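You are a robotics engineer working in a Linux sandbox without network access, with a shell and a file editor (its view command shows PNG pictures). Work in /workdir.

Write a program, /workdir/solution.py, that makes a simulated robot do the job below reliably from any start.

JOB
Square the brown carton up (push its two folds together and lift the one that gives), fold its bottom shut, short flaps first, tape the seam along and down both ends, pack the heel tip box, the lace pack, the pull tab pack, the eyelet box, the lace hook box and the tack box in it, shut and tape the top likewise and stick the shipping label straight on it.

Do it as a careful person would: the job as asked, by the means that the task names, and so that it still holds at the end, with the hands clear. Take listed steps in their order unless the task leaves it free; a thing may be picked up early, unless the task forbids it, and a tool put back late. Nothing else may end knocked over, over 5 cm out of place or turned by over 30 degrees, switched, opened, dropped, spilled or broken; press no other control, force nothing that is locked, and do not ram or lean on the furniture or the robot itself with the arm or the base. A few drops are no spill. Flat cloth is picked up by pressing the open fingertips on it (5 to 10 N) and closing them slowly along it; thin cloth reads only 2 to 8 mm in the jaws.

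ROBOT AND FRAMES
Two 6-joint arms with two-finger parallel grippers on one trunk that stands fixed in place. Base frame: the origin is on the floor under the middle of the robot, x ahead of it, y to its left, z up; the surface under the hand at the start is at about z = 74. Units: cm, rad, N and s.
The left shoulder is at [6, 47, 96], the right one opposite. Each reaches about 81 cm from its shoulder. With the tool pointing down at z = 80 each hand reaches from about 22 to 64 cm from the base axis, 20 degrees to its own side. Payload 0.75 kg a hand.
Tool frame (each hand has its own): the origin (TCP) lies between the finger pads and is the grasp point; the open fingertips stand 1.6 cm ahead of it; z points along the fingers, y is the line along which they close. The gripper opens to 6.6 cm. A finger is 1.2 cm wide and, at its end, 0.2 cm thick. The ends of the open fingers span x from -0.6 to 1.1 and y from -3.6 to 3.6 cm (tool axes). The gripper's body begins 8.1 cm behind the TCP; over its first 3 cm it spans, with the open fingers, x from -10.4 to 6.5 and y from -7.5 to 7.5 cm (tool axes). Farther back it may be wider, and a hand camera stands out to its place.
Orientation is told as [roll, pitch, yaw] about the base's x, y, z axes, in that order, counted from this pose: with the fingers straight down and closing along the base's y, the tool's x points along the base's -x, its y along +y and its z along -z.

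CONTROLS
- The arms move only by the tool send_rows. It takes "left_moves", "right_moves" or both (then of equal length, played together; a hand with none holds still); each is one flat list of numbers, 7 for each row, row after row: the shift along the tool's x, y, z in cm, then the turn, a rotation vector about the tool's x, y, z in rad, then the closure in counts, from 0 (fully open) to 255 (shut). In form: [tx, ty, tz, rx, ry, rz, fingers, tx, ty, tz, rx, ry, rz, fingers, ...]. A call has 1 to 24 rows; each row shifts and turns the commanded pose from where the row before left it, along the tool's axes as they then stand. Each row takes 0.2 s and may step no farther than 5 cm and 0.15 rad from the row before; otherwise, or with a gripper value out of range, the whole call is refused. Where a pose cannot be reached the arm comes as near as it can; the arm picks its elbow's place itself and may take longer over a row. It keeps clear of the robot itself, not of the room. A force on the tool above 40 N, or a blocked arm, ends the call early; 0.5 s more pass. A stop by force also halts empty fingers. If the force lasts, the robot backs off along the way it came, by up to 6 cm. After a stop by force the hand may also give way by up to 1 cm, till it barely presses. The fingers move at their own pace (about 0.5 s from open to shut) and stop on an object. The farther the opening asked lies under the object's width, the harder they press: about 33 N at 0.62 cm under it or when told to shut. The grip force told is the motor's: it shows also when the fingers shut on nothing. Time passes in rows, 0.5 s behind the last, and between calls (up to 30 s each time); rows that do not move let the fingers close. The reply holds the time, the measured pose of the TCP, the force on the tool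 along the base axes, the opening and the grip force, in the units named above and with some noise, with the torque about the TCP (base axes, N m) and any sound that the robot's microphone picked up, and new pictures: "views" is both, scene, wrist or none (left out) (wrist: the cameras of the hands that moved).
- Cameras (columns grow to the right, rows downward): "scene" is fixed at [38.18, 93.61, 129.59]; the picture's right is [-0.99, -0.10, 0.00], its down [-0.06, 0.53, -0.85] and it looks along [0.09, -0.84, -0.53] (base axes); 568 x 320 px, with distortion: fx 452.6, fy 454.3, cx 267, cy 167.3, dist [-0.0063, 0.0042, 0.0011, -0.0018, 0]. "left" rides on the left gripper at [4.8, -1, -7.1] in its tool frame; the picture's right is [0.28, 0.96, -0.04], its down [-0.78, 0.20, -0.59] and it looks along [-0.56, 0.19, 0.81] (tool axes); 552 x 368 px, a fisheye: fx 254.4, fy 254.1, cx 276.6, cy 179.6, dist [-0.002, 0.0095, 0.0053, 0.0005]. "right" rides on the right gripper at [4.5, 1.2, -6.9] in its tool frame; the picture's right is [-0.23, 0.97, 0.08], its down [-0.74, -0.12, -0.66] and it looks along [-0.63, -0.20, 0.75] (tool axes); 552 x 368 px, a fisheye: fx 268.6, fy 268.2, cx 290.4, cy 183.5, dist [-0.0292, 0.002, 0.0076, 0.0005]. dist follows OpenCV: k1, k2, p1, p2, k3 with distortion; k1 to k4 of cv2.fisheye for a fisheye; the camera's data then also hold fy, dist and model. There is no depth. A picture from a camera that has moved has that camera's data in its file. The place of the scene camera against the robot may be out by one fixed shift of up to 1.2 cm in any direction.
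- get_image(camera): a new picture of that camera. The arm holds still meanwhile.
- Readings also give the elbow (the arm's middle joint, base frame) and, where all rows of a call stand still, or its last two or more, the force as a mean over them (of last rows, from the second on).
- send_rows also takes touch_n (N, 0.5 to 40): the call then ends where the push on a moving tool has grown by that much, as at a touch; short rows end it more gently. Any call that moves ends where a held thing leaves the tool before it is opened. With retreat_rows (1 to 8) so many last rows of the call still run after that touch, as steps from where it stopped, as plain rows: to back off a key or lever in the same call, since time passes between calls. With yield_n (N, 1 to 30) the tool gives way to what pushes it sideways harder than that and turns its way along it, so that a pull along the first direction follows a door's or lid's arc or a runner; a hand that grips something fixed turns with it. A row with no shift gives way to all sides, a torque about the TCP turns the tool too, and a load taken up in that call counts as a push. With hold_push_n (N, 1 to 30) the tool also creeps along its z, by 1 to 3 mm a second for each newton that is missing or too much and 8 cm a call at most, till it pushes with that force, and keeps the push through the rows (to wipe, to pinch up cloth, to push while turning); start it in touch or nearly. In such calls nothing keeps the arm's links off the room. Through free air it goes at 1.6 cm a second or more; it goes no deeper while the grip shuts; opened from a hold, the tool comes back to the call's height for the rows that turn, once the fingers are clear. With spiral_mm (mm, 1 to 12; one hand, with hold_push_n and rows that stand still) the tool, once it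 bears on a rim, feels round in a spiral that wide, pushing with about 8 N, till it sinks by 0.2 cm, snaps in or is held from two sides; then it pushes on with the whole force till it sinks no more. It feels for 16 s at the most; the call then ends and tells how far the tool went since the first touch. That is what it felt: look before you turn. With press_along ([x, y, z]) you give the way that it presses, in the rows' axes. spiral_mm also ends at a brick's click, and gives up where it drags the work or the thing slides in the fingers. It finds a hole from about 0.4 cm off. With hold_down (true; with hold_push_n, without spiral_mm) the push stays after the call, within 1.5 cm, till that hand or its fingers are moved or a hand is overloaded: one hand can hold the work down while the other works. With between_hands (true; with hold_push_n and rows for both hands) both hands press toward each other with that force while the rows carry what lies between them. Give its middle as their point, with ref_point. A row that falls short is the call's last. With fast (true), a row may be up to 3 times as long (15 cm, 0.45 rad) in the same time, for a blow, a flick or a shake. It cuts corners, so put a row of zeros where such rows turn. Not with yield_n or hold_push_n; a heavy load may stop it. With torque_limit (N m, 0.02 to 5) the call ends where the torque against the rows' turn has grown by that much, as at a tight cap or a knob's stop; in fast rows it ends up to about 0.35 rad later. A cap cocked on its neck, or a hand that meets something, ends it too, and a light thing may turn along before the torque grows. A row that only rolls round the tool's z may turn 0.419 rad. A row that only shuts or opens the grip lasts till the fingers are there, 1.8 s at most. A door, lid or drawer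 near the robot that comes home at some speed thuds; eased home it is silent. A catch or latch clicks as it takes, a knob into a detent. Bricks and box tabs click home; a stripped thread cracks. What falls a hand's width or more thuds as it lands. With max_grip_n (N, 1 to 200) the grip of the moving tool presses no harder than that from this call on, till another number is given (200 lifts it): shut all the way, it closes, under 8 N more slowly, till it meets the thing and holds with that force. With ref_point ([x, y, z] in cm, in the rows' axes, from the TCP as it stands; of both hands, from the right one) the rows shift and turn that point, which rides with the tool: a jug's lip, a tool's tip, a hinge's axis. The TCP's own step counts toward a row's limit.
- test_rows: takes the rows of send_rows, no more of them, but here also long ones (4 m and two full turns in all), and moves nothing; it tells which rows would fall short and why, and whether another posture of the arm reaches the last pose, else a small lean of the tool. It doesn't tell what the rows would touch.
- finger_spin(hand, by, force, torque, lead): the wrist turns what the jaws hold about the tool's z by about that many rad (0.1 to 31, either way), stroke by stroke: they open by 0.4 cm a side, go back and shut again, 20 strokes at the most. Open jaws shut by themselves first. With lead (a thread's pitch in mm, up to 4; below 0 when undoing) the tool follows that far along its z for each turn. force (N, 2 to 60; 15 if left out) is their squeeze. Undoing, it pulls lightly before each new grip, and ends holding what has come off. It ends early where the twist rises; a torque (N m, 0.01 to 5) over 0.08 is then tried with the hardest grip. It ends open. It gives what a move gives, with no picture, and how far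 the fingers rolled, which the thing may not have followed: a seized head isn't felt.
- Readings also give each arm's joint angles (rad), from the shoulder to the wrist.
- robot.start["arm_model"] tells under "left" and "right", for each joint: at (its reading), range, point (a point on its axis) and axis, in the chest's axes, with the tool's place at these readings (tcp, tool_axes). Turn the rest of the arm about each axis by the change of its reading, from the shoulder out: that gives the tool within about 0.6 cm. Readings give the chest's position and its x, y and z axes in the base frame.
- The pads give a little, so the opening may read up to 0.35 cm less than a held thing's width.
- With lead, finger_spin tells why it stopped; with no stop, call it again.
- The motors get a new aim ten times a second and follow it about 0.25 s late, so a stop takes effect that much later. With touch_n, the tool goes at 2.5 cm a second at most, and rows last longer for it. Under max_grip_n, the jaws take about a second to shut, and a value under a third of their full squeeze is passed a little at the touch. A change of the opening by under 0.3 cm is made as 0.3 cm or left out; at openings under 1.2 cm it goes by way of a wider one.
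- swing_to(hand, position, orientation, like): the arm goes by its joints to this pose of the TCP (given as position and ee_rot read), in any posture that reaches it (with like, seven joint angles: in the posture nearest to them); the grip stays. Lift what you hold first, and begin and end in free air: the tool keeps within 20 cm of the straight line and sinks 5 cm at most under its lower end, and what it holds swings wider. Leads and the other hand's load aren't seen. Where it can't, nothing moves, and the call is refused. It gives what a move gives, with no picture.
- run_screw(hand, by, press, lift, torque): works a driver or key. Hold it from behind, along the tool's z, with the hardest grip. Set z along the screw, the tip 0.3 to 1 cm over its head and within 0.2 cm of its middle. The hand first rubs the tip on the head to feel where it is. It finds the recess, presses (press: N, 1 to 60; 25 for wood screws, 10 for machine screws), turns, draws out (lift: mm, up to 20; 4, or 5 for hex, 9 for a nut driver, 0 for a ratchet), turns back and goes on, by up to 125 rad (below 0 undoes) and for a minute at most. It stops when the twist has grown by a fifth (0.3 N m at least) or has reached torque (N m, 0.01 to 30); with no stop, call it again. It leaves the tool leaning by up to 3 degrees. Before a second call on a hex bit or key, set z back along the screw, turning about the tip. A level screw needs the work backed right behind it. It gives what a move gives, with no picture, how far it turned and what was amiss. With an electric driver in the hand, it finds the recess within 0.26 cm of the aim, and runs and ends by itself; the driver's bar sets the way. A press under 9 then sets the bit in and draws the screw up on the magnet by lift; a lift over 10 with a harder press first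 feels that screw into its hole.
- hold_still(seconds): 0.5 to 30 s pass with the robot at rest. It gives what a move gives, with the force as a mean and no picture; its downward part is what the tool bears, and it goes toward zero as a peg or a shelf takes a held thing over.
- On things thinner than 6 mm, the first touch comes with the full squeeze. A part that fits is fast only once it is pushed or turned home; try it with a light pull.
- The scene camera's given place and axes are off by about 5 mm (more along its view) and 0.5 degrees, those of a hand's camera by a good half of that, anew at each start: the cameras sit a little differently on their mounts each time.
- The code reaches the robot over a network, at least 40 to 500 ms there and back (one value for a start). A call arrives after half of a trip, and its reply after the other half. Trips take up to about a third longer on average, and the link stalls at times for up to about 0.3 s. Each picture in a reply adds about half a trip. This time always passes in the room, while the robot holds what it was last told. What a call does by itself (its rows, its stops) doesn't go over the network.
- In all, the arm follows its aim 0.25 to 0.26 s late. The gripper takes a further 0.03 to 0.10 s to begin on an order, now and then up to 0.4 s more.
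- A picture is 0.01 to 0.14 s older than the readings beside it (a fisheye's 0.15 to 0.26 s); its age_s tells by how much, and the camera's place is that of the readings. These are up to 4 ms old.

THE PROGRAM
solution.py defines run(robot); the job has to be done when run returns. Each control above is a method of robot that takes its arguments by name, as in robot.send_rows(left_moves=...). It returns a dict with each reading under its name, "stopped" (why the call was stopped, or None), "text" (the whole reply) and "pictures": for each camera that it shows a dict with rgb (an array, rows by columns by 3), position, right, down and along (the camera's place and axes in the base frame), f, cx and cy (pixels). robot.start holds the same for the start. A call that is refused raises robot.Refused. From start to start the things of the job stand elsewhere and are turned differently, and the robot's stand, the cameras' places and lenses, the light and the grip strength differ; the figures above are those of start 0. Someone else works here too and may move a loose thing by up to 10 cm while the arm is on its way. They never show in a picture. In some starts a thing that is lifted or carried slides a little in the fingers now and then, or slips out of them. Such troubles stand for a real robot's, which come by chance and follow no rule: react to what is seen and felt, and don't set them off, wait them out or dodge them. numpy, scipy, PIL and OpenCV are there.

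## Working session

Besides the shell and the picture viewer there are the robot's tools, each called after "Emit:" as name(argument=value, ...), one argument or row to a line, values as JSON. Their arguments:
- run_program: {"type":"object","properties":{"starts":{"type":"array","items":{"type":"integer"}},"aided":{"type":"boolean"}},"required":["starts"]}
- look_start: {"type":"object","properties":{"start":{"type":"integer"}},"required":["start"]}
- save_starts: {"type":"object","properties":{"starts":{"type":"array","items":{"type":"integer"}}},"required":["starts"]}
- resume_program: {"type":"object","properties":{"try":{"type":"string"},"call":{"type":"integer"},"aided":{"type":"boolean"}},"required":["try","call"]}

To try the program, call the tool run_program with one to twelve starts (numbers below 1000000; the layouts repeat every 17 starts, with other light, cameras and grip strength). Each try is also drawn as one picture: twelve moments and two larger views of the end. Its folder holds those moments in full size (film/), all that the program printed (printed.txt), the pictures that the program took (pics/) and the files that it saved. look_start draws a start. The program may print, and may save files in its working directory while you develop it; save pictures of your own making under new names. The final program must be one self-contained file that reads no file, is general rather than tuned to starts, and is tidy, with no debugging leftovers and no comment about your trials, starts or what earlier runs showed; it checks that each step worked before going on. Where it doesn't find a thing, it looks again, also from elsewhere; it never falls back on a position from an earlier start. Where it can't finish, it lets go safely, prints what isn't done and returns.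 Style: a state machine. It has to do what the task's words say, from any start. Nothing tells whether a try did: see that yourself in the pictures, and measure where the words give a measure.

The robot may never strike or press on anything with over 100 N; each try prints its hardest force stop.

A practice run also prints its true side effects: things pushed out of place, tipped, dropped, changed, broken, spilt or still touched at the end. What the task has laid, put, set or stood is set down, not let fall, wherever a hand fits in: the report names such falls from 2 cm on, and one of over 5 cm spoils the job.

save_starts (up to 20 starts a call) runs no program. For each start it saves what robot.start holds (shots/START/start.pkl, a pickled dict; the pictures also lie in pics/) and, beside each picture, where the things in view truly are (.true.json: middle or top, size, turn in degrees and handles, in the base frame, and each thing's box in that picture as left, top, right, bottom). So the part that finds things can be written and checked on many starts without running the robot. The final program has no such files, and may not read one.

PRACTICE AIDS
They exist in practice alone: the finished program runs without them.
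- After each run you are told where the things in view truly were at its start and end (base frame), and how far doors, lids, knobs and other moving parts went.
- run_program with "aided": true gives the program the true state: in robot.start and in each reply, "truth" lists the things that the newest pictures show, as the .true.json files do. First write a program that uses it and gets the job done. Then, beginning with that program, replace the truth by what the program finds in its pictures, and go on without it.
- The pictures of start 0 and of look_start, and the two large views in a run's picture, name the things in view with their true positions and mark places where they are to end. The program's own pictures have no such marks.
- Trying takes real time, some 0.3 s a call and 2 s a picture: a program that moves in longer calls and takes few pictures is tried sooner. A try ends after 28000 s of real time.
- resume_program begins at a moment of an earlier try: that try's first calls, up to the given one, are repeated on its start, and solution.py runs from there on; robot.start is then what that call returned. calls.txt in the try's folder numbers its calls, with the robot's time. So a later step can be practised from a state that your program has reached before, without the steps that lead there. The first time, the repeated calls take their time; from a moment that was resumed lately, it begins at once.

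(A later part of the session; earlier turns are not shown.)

```bash
cd /workdir && cat src/c_motion.py src/d_plan.py src/f_work.py
```

```text
# ---- Moving the arms ----

TIP = 1.6
OPEN, SHUT = 0, 255


def tips(point, R, x=0.0, y=0.0):
    """Tool pose that puts the fingertips, or a spot beside them, at this point."""
    return Pose(np.asarray(point, float) - R @ (x, y, TIP), R)


def gap(width):
    """Closure that gives this opening."""
    return float(np.clip(255 * (1 - width / 6.6), 0, 255))


class Setback(Exception):
    """A step did not go as it should."""


class Arm:
    """One arm: where it truly is, where it is meant to be, and what it has been told."""
    FRICTION = vec(2.7, 10.0, 4.5, 3.2, 5.0, 3.8) / 1000
    BINDING = vec(0, 1.5, 0.7, 0, 0, 0) / 1000
    SAG = vec(0, 3.25, 1.7, 13, 8, 8) / 1000
    LINK_RADII = (4.2, 4.0, 3.5, 3.5, 3.0, 3.0, 4.5, 4.5, 3.5, 3.5)

    def __init__(self, side, start):
        self.side = side
        self.link = Linkage(side, np.add(start["chest position"], start["arm_model"][side]["point"][1]))
        self.offsets = np.zeros(6)
        self.grip = OPEN
        self.barred = []
        self.carry()
        self.read(start)
        self.rebase()

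    def carry(self, balls=np.zeros((0, 4)), mass=(0, (0, 0, 0)), up=None):
        """Note what the hand holds: its shape, its mass and middle, and the side of it that has to stay up."""
        self.load, self.mass, self.load_up = balls, mass, up

    def read(self, reply):
        self.reading = joints_read(reply, self.side)
        self.force = np.array(reply[self.side + "_contact_force"], float)
        self.width = reply[self.side + "_width"]

    @property
    def q(self):
        return self.reading + self.offsets

    @property
    def pose(self):
        return self.link.frames(self.q)[2]

    @property
    def goal(self):
        return self.link.frames(self.goal_q)[2]

    def rebase(self):
        self.goal_q = self.q
        self.drift, self.trim = np.zeros(6), np.zeros(6)
        self.told = self.order(self.q, self.drift)

    def lead(self, q, drift):
        """How far the soft joints have to be asked beyond q to come to rest there."""
        weight = self.link.weight(q, self.mass)
        return (self.FRICTION + self.BINDING * np.abs(weight)) * drift - self.SAG * weight

    def order(self, q, drift):
        return self.link.frames(q - self.offsets + self.lead(q, drift) + self.trim)[2]

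    def balls(self, q, width=None, loaded=True):
        """Middles and radii of the balls of hand, load and links, for each of the postures."""
        elbow, wrist, R = self.link.sweep(np.asarray(q))
        own = np.vstack([hand_balls(self.side, self.width if width is None else width), self.load[:None if loaded else 0], (-0.7, 0, -16, 3.8)])
        hand = wrist[..., None, :] + (own[:, :3] + (0, 0, Linkage.HAND)) @ np.swapaxes(R, -1, -2)
        links = [wrist + (elbow - wrist) * s for s in np.linspace(0, 1, 7)]
        links += [elbow + (self.link.shoulder - elbow) * s for s in (0.2, 0.4, 0.6)]
        return np.concatenate([hand, np.stack(links, -2)], -2), np.r_[own[:, 3], self.LINK_RADII]

    def leg(self, q0, target, n):
        """Joint angles of n steps to a pose (in a straight line) or to a posture."""
        if isinstance(target, Pose):
            start, steps = self.link.frames(q0)[2], [q0]
            for i in range(n):
                steps.append(self.link.nearest(start.toward(target, (i + 1) / n), steps[-1]))
            return steps[1:]
        return [q0 + (target - q0) * (i + 1) / n for i in range(n)]

    def leg_rows(self, q0, target, pace):
        steps = [q0] + self.leg(q0, target, 8)
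        poses = [self.link.frames(q)[2] for q in steps]
        length = sum(norm(b.p - a.p) for a, b in zip(poses, poses[1:]))
        angle = sum(norm(turn_of(a.R.T @ b.R)) for a, b in zip(poses, poses[1:]))
        joints = np.abs(np.diff(steps, axis=0)).sum(0).max()
        return max(1, math.ceil(max(length / pace, angle / min(0.125, 0.05 + 0.04 * pace), joints / 0.25) - 1e-3))


class Body:
    """Both arms and the calls that move them."""
    OUT_OF_REACH = "a pose is out of reach"

    def __init__(self, robot):
        self.robot = robot
        self.arms = {side: Arm(side, robot.start) for side in SIDES}
        self.left, self.right = self.arms["left"], self.arms["right"]
        self.reply, self.heard, self.halt = robot.start, "", None

    def take(self, reply):
        self.reply = reply
        for arm in self.arms.values():
            arm.read(reply)

    def move(self, ways, pace=2.0, **options):
        """Play a list of stages for each arm: a pose, a posture or None (stay), alone or paired with a closure."""
        tracks = {arm: [(arm.goal_q, arm.drift, arm.grip, arm.told)] for arm in ways}
        for i in range(max(map(len, ways.values()))):
            stages = {}
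            for arm, way in ways.items():
                q, _, grip, _ = tracks[arm][-1]
                stage = way[i] if i < len(way) else None
                target, grip = stage if isinstance(stage, tuple) else (stage, grip)
                stages[arm] = q, q if target is None else target, grip
            n = max(arm.leg_rows(q, target, pace) for arm, (q, target, _) in stages.items())
            for arm, (q0, target, grip) in stages.items():
                for q in arm.leg(q0, target, n):
                    before, drift = tracks[arm][-1][:2]
                    drift = np.clip(drift + (q - before) / 0.003, -1, 1)
                    tracks[arm].append((q, drift, grip, arm.order(q, drift)))
        return self.play(tracks, options, 2 * (pace <= 2 or any(arm.link.span(row[0]) > 54 for arm in ways for row in tracks[arm])))

    def play(self, tracks, options, again):
        """Send the tracks as rows. The joints' friction can trip the force limit, so after such a stop they may be taken up again."""
        rows = []
        for i in range(1, len(next(iter(tracks.values())))):
            steps = [track[i - 1][3].inv() * track[i][3] for track in tracks.values()]
            n = 1 + int(max(max(norm(s.p) / 4.9, norm(turn_of(s.R)) / 0.148) for s in steps))
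            rows += [{arm: track[i][:3] + (track[i - 1][3].toward(track[i][3], (j + 1) / n),) for arm, track in tracks.items()}
                     for j in range(n)]
        size = math.ceil(len(rows) / math.ceil(len(rows) / 24))
        for first in range(0, len(rows), size):
            moves = {arm.side + "_moves": [] for arm in tracks}
            for row in rows[first:first + size]:
                for arm, state in row.items():
                    step = arm.told.inv() * state[3]
                    arm.goal_q, arm.drift, arm.grip, arm.told = state
                    moves[arm.side + "_moves"] += [float(v) for v in (*step.p, *turn_of(step.R), arm.grip)]
            self.take(self.robot.send_rows(**moves, **options))
            text = self.reply["text"]
            self.heard += text + "\n"
            self.halt = self.reply["stopped"] or ("out of reach" in text and self.OUT_OF_REACH)
            if self.halt:
                row = re.search(r"stopped in row (\d+)", text)
                meant = {arm: (arm.goal_q, arm.drift, arm.grip, arm.told) for arm in self.arms.values()}
                for arm in meant:
                    arm.barred += [arm.q] * (arm.side + " hand out of reach" in text)
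                    self.anchor(arm)
                if not (again and row and "force" in self.halt):
                    return False
                rest = [{**meant, **row} for row in rows[first + max(int(row[1]) - 2, 0):]]
                return self.play({arm: [(None, None, None, arm.told)] + [row[arm] for row in rest] for arm in meant}, options, again - 1)
        return True

    def anchor(self, arm):
        """Rows are relative, and a stop changes what both arms are told: tell an arm its own pose, so that this is known."""
        arm.rebase()
        angles = Rotation.from_matrix(arm.told.R @ FINGERS_DOWN).as_euler("xyz")
        with contextlib.suppress(self.robot.Refused):
            self.take(self.robot.swing_to(hand=arm.side, position=arm.told.p.tolist(), orientation=angles.tolist(),
                                          like=self.reply[arm.side + "_joint angles"]))

    def settle(self, arm, within=0.15):
        """Correct what is left between the goal and the true pose, unless the hand is blocked. Tells whether it is free."""
        for _ in range(3):
            if within < norm(arm.goal.p - arm.pose.p) < 1.15:
                error = arm.goal_q - arm.q
                told = arm.link.nearest(arm.told, arm.reading) + arm.offsets
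                back = (error * arm.drift < 0) & (np.abs(error) > 0.002)
                arm.drift = np.where(back, np.sign(error), arm.drift)
                arm.trim = np.where(back, arm.trim, told + error * (np.abs(error) > 0.001) - arm.goal_q - arm.lead(arm.goal_q, arm.drift))
                self.move({arm: [None]})
        return norm(arm.goal.p - arm.pose.p) < 1.0


# ---- Planning ----

# The robot's own platform and shoulders.
FRAME = [(Pose((-10, 0, 63.3)), (30, 62, 20)), (Pose((6, 47, 88)), (8.8, 8, 10)), (Pose((6, -47, 88)), (8.8, 8, 10))]


def ball_gaps(a, ra, b, rb):
    """Least gap between two sets of balls."""
    d = (a ** 2).sum(-1)[..., None] + (b ** 2).sum(-1)[..., None, :] - 2 * a @ np.swapaxes(b, -1, -2)
    return (np.sqrt(np.maximum(d, 0)) - ra[:, None] - rb).min((-1, -2))


class Space:
    """What one arm has to keep clear of: things, the work (which its finger ends and load may touch) and the other arm."""
    LEVER = vec(55, 55, 45, 22, 24, 12)

    def __init__(self, arm, things, work=(), other=None, width=None):
        self.arm, self.other, self.width = arm, other, width
        self.things, self.work = Boxes(list(things) + FRAME), Boxes(work)

    def clearance(self, q):
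        c, r = self.arm.balls(q, self.width)
        links = len(Arm.LINK_RADII)
        free = (self.things.distance(c[..., :-1, :]) - r[:-1]).min(-1)
        body = np.r_[FINGER_ENDS:len(r) - links - 1 - len(self.arm.load), len(r) - links - 1:len(r)]
        free = np.minimum(free, (self.work.distance(c[..., body, :]) - r[body]).min(-1))
        free = np.minimum(free, ball_gaps(c[..., :-links - 1, :], r[:-links - 1], c[..., 2 - links:, :], r[2 - links:]))
        if self.other is not None:
            free = np.minimum(free, ball_gaps(c, r, *self.other) - 0.5)
        if self.arm.load_up is not None:
            free = np.minimum(free, 12 + 40 * (self.arm.link.sweep(q)[2] @ self.arm.load_up)[..., 2])
        return free

    def rate(self, ways, bias=0.0, margin=2.0):
        """Cost of each way (equally long lists of poses) in its better posture, and the joint angles along it."""
        link = self.arm.link
        q = link.solve(np.array([[a.p for a in way] for way in ways]), np.array([[a.R for a in way] for way in ways]))
        q = np.unwrap(q, axis=2)
        slack = link.slack(q - self.arm.offsets).min(-1)
        bend = np.abs(q[..., 4]).min(-1)
        jump = np.abs(np.diff(q[..., 3], axis=2, prepend=q[..., :1, 3])).max(-1)
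        cost = bias + 30 * np.maximum(0.25 - slack, 0) ** 2 + 15 * np.maximum(0.5 - bend, 0) ** 2
        cost = cost + 0.03 * np.abs(q[:, :, 0] - self.arm.goal_q).sum(-1) + 0.1 * (q[:, :, 0, 4] < 0)
        cost += (np.maximum(link.span(q).max(-1) + 4 * self.arm.mass[0] - 54.5, 0) / 2.4) ** 2
        cost += sum(8 * (np.abs(q - barred).max(-1).min(-1) < 0.15) for barred in self.arm.barred)
        cost[(slack < 0.03) | (bend < 0.17) | (jump > 1.3)] = np.inf
        usable = np.isfinite(cost)
        if usable.any():
            free = self.clearance(q[usable]).min(-1)
            cost[usable] += 4 * (np.maximum(margin - free, 0) / margin) ** 2 + 20 * np.maximum(-free, 0)
        best, each = cost.argmin(0), np.arange(len(ways))
        return cost[best, each], q[best, each]

    def route(self, start, end, margin=2.0):
        """Postures that lead from start to end through free air."""
        ends = self.clearance(np.array([start, end]))
        span = lambda a, b: np.linalg.norm((a - b) * self.LEVER, axis=-1)

        def reached(a, b):
            line = np.linspace(a, b, int(span(a, b) / 1.2) + 2)
            need = np.minimum(ends[0] + 0.04 * span(line, start), ends[1] + 0.04 * span(line, end)) - 0.15
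            blocked = np.flatnonzero(self.clearance(line) < np.minimum(need, margin))
            return (line[max(blocked[0] - 2, 0)], False) if len(blocked) else (b, True)

        def branch(tree, i):
            return [] if i < 0 else branch(tree, tree[1][i]) + [tree[0][i]]

        def grow(tree, toward):
            i = int(span(np.array(tree[0]), toward).argmin())
            q, whole = reached(tree[0][i], toward)
            tree[0].append(q)
            tree[1].append(i)
            return q, whole

        if reached(start, end)[1]:
            return [end]
        chance = np.random.default_rng(0)
        low = np.maximum(Linkage.LOW + 0.2, (-0.9, -1.2, 0.95, -3, -1.6, -3))
        high = np.minimum(Linkage.HIGH - 0.2, (1.7, 1.0, 2.7, 3, 1.9, 3))
        trees, found = (([start], [-1]), ([end], [-1])), []
        for n in range(900):
            spread = vec(0.4, 0.4, 0.4, 0.6, 0.6, 0.8) * min(0.5 + n / 60, 2.5)
            toward = start + (end - start) * chance.uniform(0, 1) + spread * (chance.normal(size=6) - (0, 0.7, 0.2, 0, 0, 0))
            if grow(trees[1 - n % 2], grow(trees[n % 2], np.clip(toward, low, high))[0])[1]:
                path = branch(trees[0], len(trees[0][0]) - 1) + branch(trees[1], len(trees[1][0]) - 1)[-2::-1]
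                found.append(self.shorten(path, lambda a, b: reached(a, b)[1]))
            if len(found) >= 4 or (found and n > 100):
                return min(found, key=lambda path: span(np.array(path[1:]), np.array(path[:-1])).sum())[1:]
        raise Setback("the %s arm finds no free way" % self.arm.side)

    @staticmethod
    def shorten(path, open_between):
        for _ in range(3):
            i = 1
            while i < len(path) - 1:
                if open_between(path[i - 1], path[i + 1]):
                    del path[i]
                    continue
                nearer = 0.7 * path[i] + 0.15 * (path[i - 1] + path[i + 1])
                if open_between(path[i - 1], nearer) and open_between(nearer, path[i + 1]):
                    path[i] = nearer
                i += 1
        return path


class Plan:
    """A way (a list of poses) for one hand or for each of the two, with the joint angles along it and what it costs."""

    def __init__(self, cost, ways, angles, choice=0, width=6.6):
        self.cost, self.ways, self.angles, self.choice, self.width = cost, ways, angles, choice, width

    def __lt__(self, other):
        return self.cost < other.cost

    def join(self, other, width):
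        """This plan played together with one for the other hand."""
        angles = {**self.angles, **other.angles}
        apart = ball_gaps(*(part for arm, q in angles.items() for part in arm.balls(q, width))).min()
        crowding = max(2.5 - apart, 0) ** 2 + 20 * max(0.5 - apart, 0)
        return Plan(self.cost + other.cost + crowding, {**self.ways, **other.ways}, angles, self.choice, width)


# ---- Working and looking ----

class Worker(Body):
    """The arms in the room: what stands where, and planned moves among it."""

    def __init__(self, robot):
        super().__init__(robot)
        self.table = 74.0
        self.outline = None
        self.carton = None
        self.things = {}
        self.setbacks = 0

    @property
    def limit(self):
        """The highest cost of a plan that is carried out; after setbacks a tighter one will do."""
        return 14 + 4 * self.setbacks

    @staticmethod
    def check(holds, complaint):
        if not holds:
            raise Setback(complaint)

    def other(self, arm):
        return self.right if arm is self.left else self.left

    def space(self, arm, touch=(), without=(), width=None, other=None, extra=()):
        """The room for one arm, with the other one in a posture; the parts of the carton go by their numbers."""
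        groups = dict(self.things, extra=extra, table=[(Pose((60, 0, self.table - 10)), (60, 90, 10))])
        groups.update({k: [part] for k, part in enumerate(self.carton.boxes().parts if self.carton else ())})
        named = lambda name, names: name in names or (isinstance(name, int) and "carton" in names)
        parts = lambda touched: [part for name, group in groups.items() for part in group
                                 if not named(name, without) and named(name, touch) == touched]
        return Space(arm, parts(False), parts(True), None if other is None else self.other(arm).balls(other), width)

    def rated(self, arm, ways, bias=0.0, margin=2.0, **room):
        cost, q = self.space(arm, **room).rate(ways, np.asarray(bias), margin)
        return [Plan(cost[i], {arm: way}, {arm: q[i]}, i, room.get("width")) for i, way in enumerate(ways)]

    def plan(self, arm, ways, bias=0.0, **room):
        """The best of these ways for one hand."""
        return min(self.rated(arm, ways, bias, **room))

    def plan_both(self, ways, bias=0.0, arms=None, **room):
        """The best of these ways for both hands, each a list of pairs of poses."""
        first, second = (self.rated(arm, [[pair[i] for pair in way] for way in ways], np.divide(bias, 2), **room)
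                         for i, arm in enumerate(arms or self.arms.values()))
        return self.best_together(zip(first, second), room["width"])

    def plan_each(self, ways, **room):
        """The best way for each hand out of its own, such that the two keep apart."""
        return self.best_together(itertools.product(*(sorted(self.rated(arm, own, **room))[:20] for arm, own in ways.items())), room["width"])

    @staticmethod
    def best_together(pairs, width):
        best = Plan(math.inf, {}, {})
        for first, second in sorted(pairs, key=lambda pair: pair[0].cost + pair[1].cost):
            if first.cost + second.cost < best.cost:
                best = min(best, first.join(second, width))
        return best

    def begin(self, plan, *grips, pace=4.0):
        """Bring the hands to where a plan begins, and a hand that has no part in it out of the way."""
        self.check(plan.cost < self.limit, "the hands have no room to work")
        for arm, q in plan.angles.items():
            idle = self.other(arm)
            if idle not in plan.angles and ball_gaps(*arm.balls(q), *idle.balls(idle.goal_q)).min() < 5:
                self.park(idle)
        self.travel({arm: q[0] for arm, q in plan.angles.items()}, *grips, pace=pace)

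    def follow(self, plan, first, last=None, **options):
        self.go({arm: way[first:last] for arm, way in plan.ways.items()}, **options)

    def press(self, pushes, force, give):
        """Move each hand on in its direction till it bears with this force, or its arm gives by so much."""
        for _ in range(6):
            steps = {arm: min((force + arm.force @ way) / 25, give + (arm.pose.p - arm.goal.p) @ way) for arm, way in pushes.items()}
            if max(steps.values()) > 0.12:
                self.go({arm: [arm.goal.moved(step * pushes[arm])] for arm, step in steps.items() if step > 0.12})
        print("   pressed", [(round(-arm.force @ way), round((arm.goal.p - arm.pose.p) @ way, 1)) for arm, way in pushes.items()])

    @staticmethod
    def pressed_on(plan, here, last):
        """The ways of a plan from here on, as far off it as pressing has brought the hands."""
        return {arm: [pose.moved(arm.goal.p - way[here].p) for pose in way[here:last]] for arm, way in plan.ways.items()}

    def go(self, ways, **options):
        if not self.move(ways, **options):
            raise Setback(self.halt)

    def wait(self, seconds):
        self.take(self.robot.hold_still(seconds=seconds))

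    def set_grip(self, arms, grip, **options):
        self.go({arm: [(None, grip), None, None] for arm in arms}, **options)

    def travel(self, goals, *grips, pace=4.0):
        """Bring arms to their postures through free air, and set their fingers on the way."""
        grips = dict(zip(goals, itertools.cycle(grips or [arm.grip for arm in goals])))

        def route(arm, other):
            space = self.space(arm, width=max(arm.width, 6.6 * (1 - grips[arm] / 255)), other=other)
            return [arm.goal_q] + space.route(arm.goal_q, goals[arm])

        def swept(arm, path):
            middles, radii = arm.balls(np.vstack([np.linspace(a, b, 8) for a, b in zip(path, path[1:])]), 6.6)
            return middles[:, ::2].reshape(-1, 3), np.tile(radii[::2], len(middles))

        def arrives(paths, again=2):
            for arm in paths:
                arm.trim = np.zeros(6)
            ways = {arm: [(stage, grips[arm]) for q in path[1:] for stage in (q, None)] for arm, path in paths.items()}
            self.check(self.move(ways, pace=pace) or self.halt == self.OUT_OF_REACH, self.halt)
            for arm in paths:
                if np.abs(arm.q - goals[arm]).max() > 0.15 or norm(arm.pose.p - arm.link.frames(goals[arm])[2].p) > 1:
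                    print("   astray", arm.side, arm.q - goals[arm])
                    self.anchor(arm)
                    self.check(again, "the %s arm does not get through" % arm.side)
                    arrives({arm: route(arm, self.other(arm).goal_q)}, again - 1)

        room = lambda arm: ball_gaps(*arm.balls(goals[arm]), *self.other(arm).balls(self.other(arm).goal_q))
        order = sorted(goals, key=room, reverse=True)
        if len(goals) == 2:
            paths = {arm: route(arm, None) for arm in goals}
            if ball_gaps(*swept(self.left, paths[self.left]), *swept(self.right, paths[self.right])) > 5:
                return arrives(paths)
            if room(order[0]) < 2:
                self.park(order[1])
        for arm in order:
            arrives({arm: route(arm, self.other(arm).goal_q)})

    def park(self, *arms):
        self.travel({arm: arm.link.postures(Pose(arm.link.shoulder * (1, 0.9, 1) + (30, 0, 8), aim(0, 90)))[0] for arm in arms})


class Watcher(Worker):
    """Looking: where to look from, and what the pictures tell of the room."""

    def __init__(self, robot):
        super().__init__(robot)
        self.eyes = {"left": Eye(self.left), "right": Eye(self.right), "scene": Eye()}
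        self.taped = set()
        self.doubts = []

    def pictures(self, *names):
        return [View(self.robot.get_image(camera=name)["pictures"][name], self.eyes[name], self.arms.values()) for name in names]

    def glances(self, arm, target, away, dips=(25, 40, 55, 70, 85), other=None):
        """Postures in which the hand's camera has a free view of a place: their costs, angles and lines of sight."""
        s = arm.link.sign
        gaze, eye = axes(vec(-0.27, -0.13 * s, 0.95), x=vec(1, 0, 0)).T, vec(4.65, 1.1 * s, -7)
        lines = [aim(heading, dip) for dip in dips for heading in np.arange(0, 360, 22 / math.cos(rad(min(dip, 76))))]
        frames = [(line @ rz(roll), away * far) for line in lines for roll in np.arange(10) * math.pi / 5 for far in (0.85, 1, 1.25)]
        sight, far = np.array([R[:, 2] for R, _ in frames]), np.array([d for _, d in frames])
        space = self.space(arm, width=6.6, other=self.other(arm).goal_q if other is None else other)
        cost, q = space.rate([[Pose(target - R[:, 2] * d - R @ gaze @ eye, R @ gaze)] for R, d in frames], 2 * np.abs(far / away - 1), 4.0)
        between = target - sight[:, None] * (far[:, None] * np.linspace(0.2, 1, 6))[..., None]
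        cost += 3 * (ball_gaps(between, np.full(6, 3.0), *space.other) < 0)
        return cost, q[:, 0], sight

    def look(self, *wishes):
        """Pictures by the hands' cameras; a wish is (arm, place, about how far from it, about what line of sight)."""
        goals = {}
        for arm, target, away, sight in wishes:
            other = goals.get(self.other(arm), self.other(arm).goal_q * (len(wishes) == 1))
            cost, q, lines = self.glances(arm, np.asarray(target, float), away, other=other)
            cost += 8 * (1 - lines @ unit(sight)) + 0.15 * np.abs(q - arm.goal_q).sum(1)
            self.check(cost.min() < 25, "the %s hand finds no place to look from" % arm.side)
            goals[arm] = q[cost.argmin()]
        self.travel(goals, OPEN)
        return self.pictures(*(arm.side for arm in goals))

    def look_round(self, arm, target, count=8):
        """Pictures of a place from postures that are as unlike as can be."""
        self.park(self.other(arm))
        cost, q, _ = self.glances(arm, target, 33, (40, 55, 70, 85))
        q, chosen, views = q[cost < max(2.0, np.sort(cost)[20])], [arm.goal_q], []
        for _ in range(count):
            chosen.append(q[np.min([np.linalg.norm((q - c) * (2, 2, 2, 1, 1.3, 0.6), axis=1) for c in chosen], 0).argmax()])
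        del chosen[0]
        while chosen:
            self.travel({arm: chosen.pop(int(np.argmin([np.abs(c - arm.goal_q).sum() for c in chosen])))})
            views += self.pictures(arm.side)
        return views

    def search(self, name, arm, place, away, finder, views=()):
        """Find a thing in the pictures at hand, or else in new ones of a place and from round about it. Gives its pose and size."""
        views = list(views)
        for spot in [None] * bool(views) + [vec(x, y, 0) for x, y in ((0, 0), (-1, -1), (1, 1), (-1, 1), (1, -1))]:
            if spot is not None:
                views += self.look((arm, place + 7 * spot, away * (1 + norm(spot) / 6), 0.3 * spot - UP))
            for view in views:
                view.hide(self.carton.boxes())
            sure, pose, scale = finder(views)
            print("   search", name, sure, pose.p)
            if sure > 0.45:
                return pose, scale
        raise Setback("the %s is not to be found" % name)

    def confirm(self, name, arm, pose, parts, tint, needed=0.25):
        """Make sure that a thing has not been moved while the hand was on its way to it. Gives how far off it is seen."""
        sure, seen, _ = locate(self.pictures(arm.side), parts, tint, [(0, pose)], (0.5, 0.5, 0.08, 0.1, 0.02))
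        off = (seen(parts[0][0].p) - pose(parts[0][0].p)) * (1, 1, 0)
        print("   confirm", name, sure, seen.p - pose.p, yaw_of(seen) - yaw_of(pose))
        self.check(sure > needed - 0.07 * self.setbacks and norm(off) < 0.9 + 0.2 * self.setbacks, "the %s is no longer where it was" % name)
        return off * (sure > 0.65)

    def see_carton(self, views=()):
        """Find the carton anew, about as it is believed to be or else as it may have been left. Gives the pictures."""
        views, expected = list(views), dict.fromkeys([self.carton] + self.doubts)
        for swing in (0, 35):
            if swing or not views:
                views += self.look(*((arm, self.carton.middle(), 36 + swing / 5, aim(arm.link.sign * (45 + swing), 50 + swing / 2)[:, 2])
                                     for arm in self.arms.values() if not len(arm.load))) + self.pictures("scene")
            shifts = carton_shifts(views, self.carton) if swing else [(0, 0, 0)]
            fit, carton, _ = max(((*fit_carton(views, carton, self.taped, shift), carton is not self.carton) for shift in shifts for carton in expected),
                                 key=lambda found: found[0].share - 0.12 * found[2])
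            print("   carton share %.2f" % fit.share)
            if fit.share > (0.56 if swing else 0.62):
                self.carton, self.doubts = carton, [carton]
                return views
        raise Setback("the carton is not to be made out")

    def confirm_carton(self):
        """Make sure that the carton has not been moved while the hands were on their way."""
        for names in (["scene"], SIDES):
            fit = Fit(self.pictures(*names), lambda x: self.carton.at(*x).boxes(), self.carton.site(), (0.2, 0.2, 0.02), CARDBOARD, slip=0.7)
            if fit.run(5, 3).share > 0.45:
                return
        raise Setback("the carton is no longer where it was")
```

```bash
cd /workdir && cat src/g_fold.py
```

```text
# ---- The steps of the job ----

class Mover(Watcher):
    """Bringing the carton to a place where the hands have room for the next step."""
    # Where the arms reach best for each kind of work: x, y and yaw.
    FLAT_SITE, FOLDING_SITE, PACKING_SITE, TAPING_SITE = (41, -2, -90), (43, 0, -90), (41, 8, -78), (42, -10, -35)

    def cost_at(self, carton, planners):
        was, self.carton, cost = self.carton, carton, 0.0
        for planner in planners:
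            cost += planner().cost if cost < self.limit else 0
        self.carton = was
        return cost

    def leeway(self, carton):
        """How far a carton is from the nearest thing, or from hanging too far over the table's edge."""
        boxes = carton.boxes()
        spots = np.array(list(itertools.product(np.linspace(-1, 1, 9), [0], np.linspace(-1, 1, 4))))
        points = boxes.p[:, None] + np.einsum("bij,bcj->bci", boxes.R, spots * boxes.half[:, None])
        inside = min(cv2.pointPolygonTest(self.outline, (x, y), True) for x, y, _ in boxes.corners()[:4, [0, 1]].reshape(-1, 3))
        return min(Boxes(sum(self.things.values(), FRAME)).distance(points).min(), inside + 2.5)

    def plan_shift(self, there):
        stages = [self.carton.toward(there, s) for s in np.linspace(0, 1, 5)]
        if not there.stands():
            return self.plan_drag(stages)
        upright = [k for k in range(4) if abs(there.upper_folds()[k]) < 0.25]
        if self.carton.corner != there.corner:
            return self.plan_each({arm: self.pinches(stages, [self.carton.short_toward(arm)], [0]) for arm in self.arms.values()},
                                  without=["carton"], width=4)
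        if FRONT in upright or BACK in upright:
            ways = self.pinches(stages, [k for k in upright if k in (FRONT, BACK)], (-8, -4, 0, 4, 8))
            bias = [3 * (1 + way[1].R[2, 2]) + 0.05 * norm(way[1].p - self.carton.middle()) - 0.6 for way in ways]
            return min(self.plan(arm, ways, bias, without=["carton"], width=4) for arm in self.arms.values())
        return self.plan_carry(stages)

    def plan_drag(self, stages):
        """Both hands press on the flat carton."""
        frames = [Pose((*carton.middle()[:2], self.table + 2 * CARD + above), rz(wrap(yaw_of(carton.pose) + SQUARE, math.pi)))
                  for carton, above in [(stages[0], 5)] + [(carton, 0.2) for carton in stages] + [(stages[-1], 5)]]
        ways = {arm: [[frame * tips((x, -arm.link.sign * y, 0), aim(arm.link.sign * heading, 79), 0.25) for frame in frames]
                      for x in (0, -8) for y in (12, 17) for heading in (90, 45)] for arm in self.arms.values()}
        return self.plan_each(ways, bias=np.repeat((0, 1), 4), touch=["table"], without=["carton"], width=6.6)

    @staticmethod
    def pinches(stages, flaps, places):
        """Ways for a hand that comes from above round an upright flap."""
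        stages = [(stages[0], 6)] + [(carton, 0) for carton in stages] + [(stages[-1], 6)]
        return [[carton.crease(k, carton.upper_folds()[k]) * tips((along, 0, FLAP - 3.3 + above), ry(rad(180 + tilt)) @ rz(rad(spin)))
                 for carton, above in stages] for k in flaps for along in places for tilt in range(-45, 46, 15) for spin in (0, 180)]

    def plan_carry(self, stages):
        """Both open hands astride two opposite upright edges."""
        def hands(carton, loose, dip, spin, diagonal):
            frame = Pose((*carton.middle()[:2], max(carton.middle()[2] - 1, self.table + 6)), rz(yaw_of(carton.pose) + half_turn))
            headings = [90 + 90 * s - 45 * diagonal for s in (-1, 1)]
            return tuple(frame * tips((s * (LONG / 2 + CARD), -s * diagonal * (SHORT / 2 + CARD), 0), aim(heading, dip, spin), 0.25)
                         .moved(rz(rad(heading))[:, 0] * (3.3 - loose)) for s, heading in zip((-1, 1), headings))

        half_turn = math.pi * (stages[2].pose.R[1, 0] > 0)
        ways = [[hands(stages[0], 6, *hold)] + [hands(carton, -0.6, *hold) for carton in stages] + [hands(stages[-1], 6, *hold)]
                for hold in itertools.product((15, 30, 45), (0, 180), (1, -1))]
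        return self.plan_both(ways, without=["carton"], width=6.6)

    def bring_to_site(self, usual, *planners, corner=None):
        """Move the carton, if that serves the steps to come or it has to be given another corner. Tells whether it was moved."""
        here, shape = self.carton, Carton(self.carton.pose, corner or self.carton.corner, self.carton.folds)
        middle, spread = vec(*usual[:2], yaw_of(here.pose) + wrap(rad(usual[2]) - yaw_of(here.pose), math.pi)), vec(10, 12, 0.5)
        strays = np.random.default_rng(0).uniform(-1.7, 1.7, (5000, 3))
        least, best, tried = math.inf if corner else self.cost_at(here, planners) - 1, None, np.full((1, 3), 9.0)
        needed = min(0.3, self.leeway(here) - 0.5)
        for spacing, stray in itertools.product((0.6, 0.3, 0.1), [np.zeros(3)] + sorted(strays, key=norm)):
            if stray @ stray + 0.7 + len(tried) / 25 > least or len(tried) > 200 or np.linalg.norm(tried - stray, axis=1).min() < spacing:
                continue
            there = shape.at(*middle + stray * spread)
            if self.leeway(there) > 0.5 and all(self.leeway(here.toward(there, s)) > needed for s in (0.5, 0.25, 0.75)):
                tried = np.vstack([tried, stray])
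                cost = stray @ stray + max(2 - self.leeway(there), 0) ** 2 + self.cost_at(there, planners)
                plan = self.plan_shift(there) if cost < least else None
                if plan and plan.cost < self.limit and cost + plan.cost / 2 < least:
                    least, best = cost + plan.cost / 2, (plan, there)
        print("   site", len(tried), least)
        if best:
            self.shift(*best)
        return bool(best)

    def shift(self, plan, there):
        pinched = plan.width < 6
        self.park(*(arm for arm in self.arms.values() if arm not in plan.ways))
        self.begin(plan, gap(plan.width))
        self.confirm_carton()
        self.follow(plan, 1, 2, pace=1.2)
        if pinched:
            self.set_grip(plan.ways, SHUT)
        self.doubts.append(self.carton.toward(there, 0.5))
        self.carton = there
        for here in (1, 3):
            if not there.stands():
                self.press(dict.fromkeys(plan.ways, -UP), 22, 1.3)
            self.go(self.pressed_on(plan, here, here + 3), pace=0.9)
        if pinched:
            self.set_grip(plan.ways, gap(plan.width))
        self.follow(plan, -1, pace=1.2)
        self.see_carton()


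class Folder(Mover):
    """Opening, turning and folding the carton."""
    # Stages as (corner, share of the skid, the stop's dip, depth under the fold, push).
    RISING = ((20, 0, 68, 0, 2.6), (35, 0, 66, 0, 1.9), (50, 0.25, 58, 0, 1.4), (65, 0.7, 50, 0, 1.2), (80, 1, 42, 0.5, 1.0), (94, 1, 37, 1.3, 0.8))
    # Stages as (corner, depth under the fold, push).
    BENDING = ((104, 1.1, 0.7), (116, 0.6, 0.5), (126, 0.2, 0.3), (134, 0, 0.2), (130, 0, 0.2), (110, 0, 0.2), (100, -0.5, 0), (85, -4, 0))
    # Stages as (fold of a flap, the fingertips' distance from it).
    CREASING = ((0, 4), (0, 1), (20, 0), (40, 0), (60, 0), (80, 0), (95, 0), (103, 0), (80, 0), (55, 1), (40, 4))

    def along_carton(self):
        """The arm at the carton's left wall and the one at its right wall."""
        return (self.left, self.right)[::1 if self.carton.pose.R[1, 0] < 0 else -1]

    def opened(self, skid):
        return Carton(self.carton.pose * Pose((skid, 0, 0)), rad(80))

    def at_folds(self, finger, corner, foot=0.0, deep=0.0, push=0.0, lifts=(-0.25, 0.0), dip=68):
        """One hand as a stop at the fold that stays down, and one astride the fold that gives, a finger (1 or -1) so deep under it."""
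        site = Pose((*self.carton.pose(-LONG / 2, SHORT / 2, 0)[:2], self.table), rz(yaw_of(self.carton.pose)))
        c, s = math.cos(rad(corner)), math.sin(rad(corner))
        fold = vec(foot + LONG + (SHORT - deep) * c + CARD * s - push, 0, CARD + (SHORT - deep) * s - CARD * c + lifts[1])
        return (site * tips((foot, 0, CARD + lifts[0]), aim(0, dip), -0.25),
                site * tips(fold, aim(180, np.interp(corner, (90, 140), (70, 52)), -90 * finger), 0.25, 3.3 * finger))

    def plan_opening(self):
        """The carton skids toward the lifting hand as it opens; the cost takes in standing it up from there."""
        now, plans, rising = math.degrees(self.carton.corner), [], np.array(self.RISING).T
        rising = np.array([np.interp(np.maximum(rising[0], now), rising[0], column) for column in rising])
        rising[1] -= rising[1, 0]
        for finger, skid in itertools.product((-1, 1), (8, 13)):
            hands = lambda *stage, **more: self.at_folds(finger, *stage, **more)
            way = [hands(now, -1, 0, -1.6, lifts, rising[2, 0]) for lifts in ((7, 7), (0.4, -0.6))]
            way += [hands(corner, share * skid, deep, push, (0.5 if share else 0, 0), dip) for corner, share, dip, deep, push in rising.T]
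            skid *= rising[1, -1]
            way += [(hands(0, skid - back, lifts=(lift, 0), dip=44)[0], way[-1][1]) for back, lift in ((4, 6), (22, 20))]
            way += [(way[-1][0], hands(corner, skid, deep, push)[1]) for corner, deep, push in self.BENDING]
            plan = self.plan_both([way], 0.2 * (finger + 1) + 0.1 * (skid - 8), self.along_carton(),
                                  touch=["board"], without=["carton", "table"], width=6.6, margin=1.5)
            plan.choice = finger, skid
            plan.cost += min(self.cost_at(self.opened(skid), [self.plan_turning] * int(plan.cost < self.limit)) / 2, 10)
            plans.append(plan)
        return min(plans)

    def lift_fold(self, plan):
        """Feel for the table, push the folds of the flat carton together, and lift the one that gives."""
        (stop, lifter), finger = self.along_carton(), plan.choice[0]
        squeeze = lambda: (lifter.pose.p - lifter.goal.p - stop.pose.p + stop.goal.p) @ self.carton.pose.R[:, 0]
        play = lambda pairs, pace: self.go(dict(zip((stop, lifter), map(list, zip(*pairs)))), pace=pace)
        play([self.at_folds(finger, 0, -1, 0, -1.6, (-0.25, -0.5))], 1.2)
        low = stop.pose(-0.25, 0, TIP)[2] - self.table - CARD
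        high = lifter.pose(0.25, 3.3 * finger, TIP)[2] - self.table + (1.0, 1.1, 0.85)[self.setbacks % 3]
        pinch = lambda push, lift=0, foot=0, off=0: self.at_folds(finger, 0, foot, 0, push, (low + off, high + lift))
        play([pinch(-1.6, 0, -1, 0.3), pinch(-0.7, off=0.1), pinch(-0.7)], 1.2)
        self.settle(lifter, within=0.1)
        play([pinch(2.8), pinch(2.9, 2.5)], 0.4)
        print("   pinch", low, high, squeeze())
        self.check(squeeze() > 1.5, "a hand has slipped off its fold")
        rising = list(zip(*plan.ways.values()))[2:4]
        play(rising, 0.5)
        print("   given", squeeze())
        if not 0.7 < squeeze() < 2.8:
            play([rising[0], pinch(1, 2.5)], 1.2)
            raise Setback("the fold does not give")

    def open_up(self):
        """Raise the fold, and bend the creases past square so that they stay."""
        plan = self.plan_opening()
        self.begin(plan, OPEN)
        self.confirm_carton()
        self.follow(plan, 1, 2, pace=1.2)
        self.doubts += [Carton(self.carton.pose, rad(corner)) for corner in (15, 45)]
        if self.carton.is_flat():
            self.lift_fold(plan)
        else:
            self.follow(plan, 2, 4, pace=0.8)
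        self.carton = self.opened(plan.choice[1])
        self.follow(plan, 4, 8, pace=1.2)
        self.follow(plan, 8, 10)
        self.follow(plan, 10, 14, pace=1.2)
        self.wait(5)
        self.follow(plan, 14, pace=1.2)
        self.see_carton()

    def on_flap(self, k, fold, dip, spin, off=0.0, skew=0.0, reach=6.0, along=0.0):
        """The fingertips on the outer face of an upper flap."""
        out = self.carton.crease(k).R[:, 1]
        return tips(self.carton.crease(k, rad(fold))(along, CARD / 2 + off, reach),
                    aim(math.degrees(math.atan2(-out[1], -out[0])) + skew, dip, spin), 0.25)

    def overfold(self):
        """How far the short flaps are bent in so that they stay down; the goods leave less room for it."""
        return 142 if self.carton.upper_end() == BOTTOM else 122

    def plan_short(self):
        stages = [(0, 4), (0, 1)] + [(fold, 0) for fold in np.linspace(15, self.overfold(), 8)]
        ways = {arm: [[self.on_flap(self.carton.short_toward(arm), fold, np.interp(fold, (0, 130), (40, dip)), spin, off, skew, 5.6) for fold, off in stages]
                      for dip in (65, 75, 85) for spin in (0, 180) for skew in (0, -12, 12)] for arm in self.arms.values()}
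        for way in sum(ways.values(), []):
            way.append(way[-1].ahead(-15))
        return self.plan_each(ways, touch=["carton"], without=self.carton.upper_parts()[1::2], width=6.6, margin=1.0)

    def fold_short(self):
        plan = self.plan_short()
        self.begin(plan, OPEN)
        self.confirm_carton()
        self.follow(plan, 1, -1, pace=1.0)
        self.carton.upper_folds()[1::2] = rad(0.6 * self.overfold())
        self.wait(10)
        self.follow(plan, -1)
        self.see_carton()

    def pushes(self, k, stages, places):
        return [[self.on_flap(k, fold, np.interp(fold, (0, 90), dips), spin, off, skew, along=along) for fold, off in stages]
                for dips in ((15, 40), (25, 60)) for spin in (0, 90, 180, 270) for skew in (-50, -25, 0, 25, 50) for along in places]

    def plan_tuck(self):
        """One hand holds both short flaps down while the other folds a long flap over them."""
        carton, plans = self.carton, []
        for holder, k in itertools.product(self.arms.values(), (FRONT, BACK)):
            lid = Pose(carton.lid().p, axes(UP, y=-carton.crease(k).R[:, 1]))
            sweep = [(carton.crease(k, rad(fold)).ahead(FLAP / 2), (LONG / 2, CARD / 2, FLAP / 2)) for fold in range(0, 91, 15)]
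            wedges = [[lid * tips((0, y, z), aim(-90, dip, spin + twist), 0.25) for z in (11, 4, -2.7)]
                      for y in (2.8, 3.5, 4.2) for dip in (84, 90, 96) for spin in (0, 180) for twist in (0, -10, 10)]
            hold = self.plan(holder, wedges, margin=1.2, without=carton.upper_parts()[1::2], width=6.6, extra=sweep)
            if hold.cost < self.limit:
                push = self.plan(self.other(holder), self.pushes(k, self.CREASING, (-7, 7)), touch=["carton"], without=carton.upper_parts(),
                                 width=0, other=hold.angles[holder][-1])
                hold = Plan(hold.cost + push.cost, {**hold.ways, **push.ways}, {**hold.angles, **push.angles}, k)
            plans.append(hold)
        return min(plans)

    def tuck(self):
        plan = self.plan_tuck()
        self.begin(plan, OPEN, SHUT)
        self.confirm_carton()
        (holder, wedge), (folder, push) = plan.ways.items()
        self.go({holder: wedge[1:]}, pace=1.2)
        self.settle(holder, within=0.5)
        self.go({folder: push[1:-3]}, pace=0.8)
        self.carton.upper_folds()[[LEFT, RIGHT, plan.choice]] = np.radians((87, 87, 52))
        self.wait(8)
        self.go({holder: wedge[1::-1]})
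        self.go({folder: push[-3:]})
        self.see_carton()

    def plan_long(self):
        """Both long flaps are pressed down; one that has been folded before goes ahead and steadies the carton."""
        ways = {}
        for arm in self.arms.values():
            k = self.carton.facing(0, arm.link.sign)
            ahead = self.carton.upper_folds()[k] > 0.5
            stages = ((35, 4), (50, 0), (75, 0)) + ((103, 0),) * 8 + self.CREASING[-3:] if ahead else self.CREASING[:1] * 3 + self.CREASING
            ways[arm] = self.pushes(k, stages, [0])
        slant = [abs(skew) / 50 + 0.6 * (spin % 180 > 0) for _ in range(2) for spin in (0, 90, 180, 270) for skew in (-50, -25, 0, 25, 50)]
        return self.plan_each(ways, bias=slant, touch=["carton"], without=self.carton.upper_parts(), width=1.5)

    def fold_long(self):
        plan = self.plan_long()
        self.begin(plan, gap(1.5))
        self.confirm_carton()
        self.follow(plan, 1, -3, pace=1.0)
        self.carton.upper_folds()[:] = np.radians((53, 88, 53, 88))
        self.wait(8)
        self.follow(plan, -3)
        self.see_carton()

    def plan_turning(self):
        """Both hands press on the short walls and turn the carton about its long axis, till the end that is to be shut next is up.

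        The plan's choice is how the carton lies after each quarter turn.
        """
        carton, plans = self.carton, []
        level = rz(wrap(yaw_of(carton.pose) + SQUARE, math.pi) - SQUARE)
        first = Pose(carton.middle() + carton.pose.R[:, 2] * 2 * bool(self.taped), level)
        held = Carton(first.inv() * Pose(carton.middle(), carton.pose.R), SQUARE, carton.folds)
        profile, end = held.boxes().corners().reshape(-1, 3), held.pose.R[:, 2] * (TOP if self.taped else BOTTOM)

        def frame(angle, lift=0.0):
            return Pose((*first.p[:2], self.table + lift - (profile @ rx(angle)[2]).min()), level @ rx(angle))

        def hand(frame, side, spin, loose):
            R = frame.R @ aim(90 + 90 * side, 0, side * spin)
            return tips(frame(side * (LONG / 2 + CARD + loose), 0, 0), R @ ry(np.clip(-R[2, 0] / 4, -0.12, 0.17)))

        for whole in (angle for angle in SQUARE * vec(1, -1, 2, -2) if rx(angle)[2] @ end > 0.7):
            lifted = [frame(angle, 2.3) for angle in np.linspace(0, whole, 9)]
            stages = [(frame(0, 2), 4), (frame(0), 1), (frame(0), -0.3)] + [(each, -0.3) for each in lifted]
            stages += [(frame(whole), -0.3), (frame(whole), 1), (frame(whole, 2), 4)]
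            spins = [spin for spin in range(0, 360, 15) if abs(aim(0, 0, spin)[:, 1] @ end) < 0.72 and (self.taped or spin % 90 == 45)]
            plan = self.plan_both([[(hand(each, -1, spin, loose), hand(each, 1, spin, loose)) for each, loose in stages] for spin in spins],
                                  without=["carton"], width=4.5, margin=1.5)
            turned = lambda frame: Carton(frame * held.pose, SQUARE, carton.folds)
            plan.cost += 5 * max(1.5 - min(self.leeway(turned(each)) for each in lifted[1:]), 0)
            plan.choice = [turned(frame(angle)) for angle in np.linspace(0, whole, 1 + round(abs(whole) / SQUARE))[1:]]
            plans.append(plan)
        return min(plans)

    def make_room(self):
        """Push the lying carton along, if that gives the hands more room at its ends."""
        carton = self.carton
        slid = lambda by: Carton(carton.pose * Pose((by, 0, 0)), carton.corner, carton.folds)
        by = min(range(-12, 13, 2), key=lambda by: 2.5 * bool(by) + abs(by) / 10 + self.cost_at(slid(by), [self.plan_turning]))
        if by:
            site = Pose(carton.middle(), axes(UP, x=carton.pose.R[:, 0] * by))
            ways = [[site * tips((x - LONG / 2 - CARD, 0, 0), aim(0, dip, spin), 0.25) for x in (-3, abs(by), abs(by) - 3)]
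                    for dip in (15, 30, 45) for spin in (0, 180)]
            plan = self.plan(self.along_carton()[by < 0], ways, without=["carton"], width=6.6)
            self.park(*(arm for arm in self.arms.values() if arm not in plan.ways))
            self.begin(plan, OPEN)
            self.carton = slid(by)
            self.follow(plan, 1, pace=1.0)
            self.see_carton()

    def turn_over(self):
        """A carton that meets the table too early has swung between the hands; it is laid back, or it would topple."""
        plan = self.plan_turning()
        self.begin(plan, gap(plan.width))
        self.confirm_carton()
        self.follow(plan, 1, 3, pace=1.0)
        self.press({arm: unit(way[2].p - way[1].p) for arm, way in plan.ways.items()}, 25, 1.2)
        turning = self.pressed_on(plan, 2, -2)
        self.go(turning, pace=1.0)
        self.doubts += plan.choice
        upright = self.taped or sum((arm.pose.p - arm.goal.p)[2] for arm in turning) < 1.1 + 0.4 * self.setbacks
        if upright:
            self.carton = plan.choice[-1]
            self.follow(plan, -2, pace=1.0)
        else:
            self.go({arm: (plan.ways[arm][:2] + way)[::-1] for arm, way in turning.items()}, pace=1.0)
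        self.see_carton()
```

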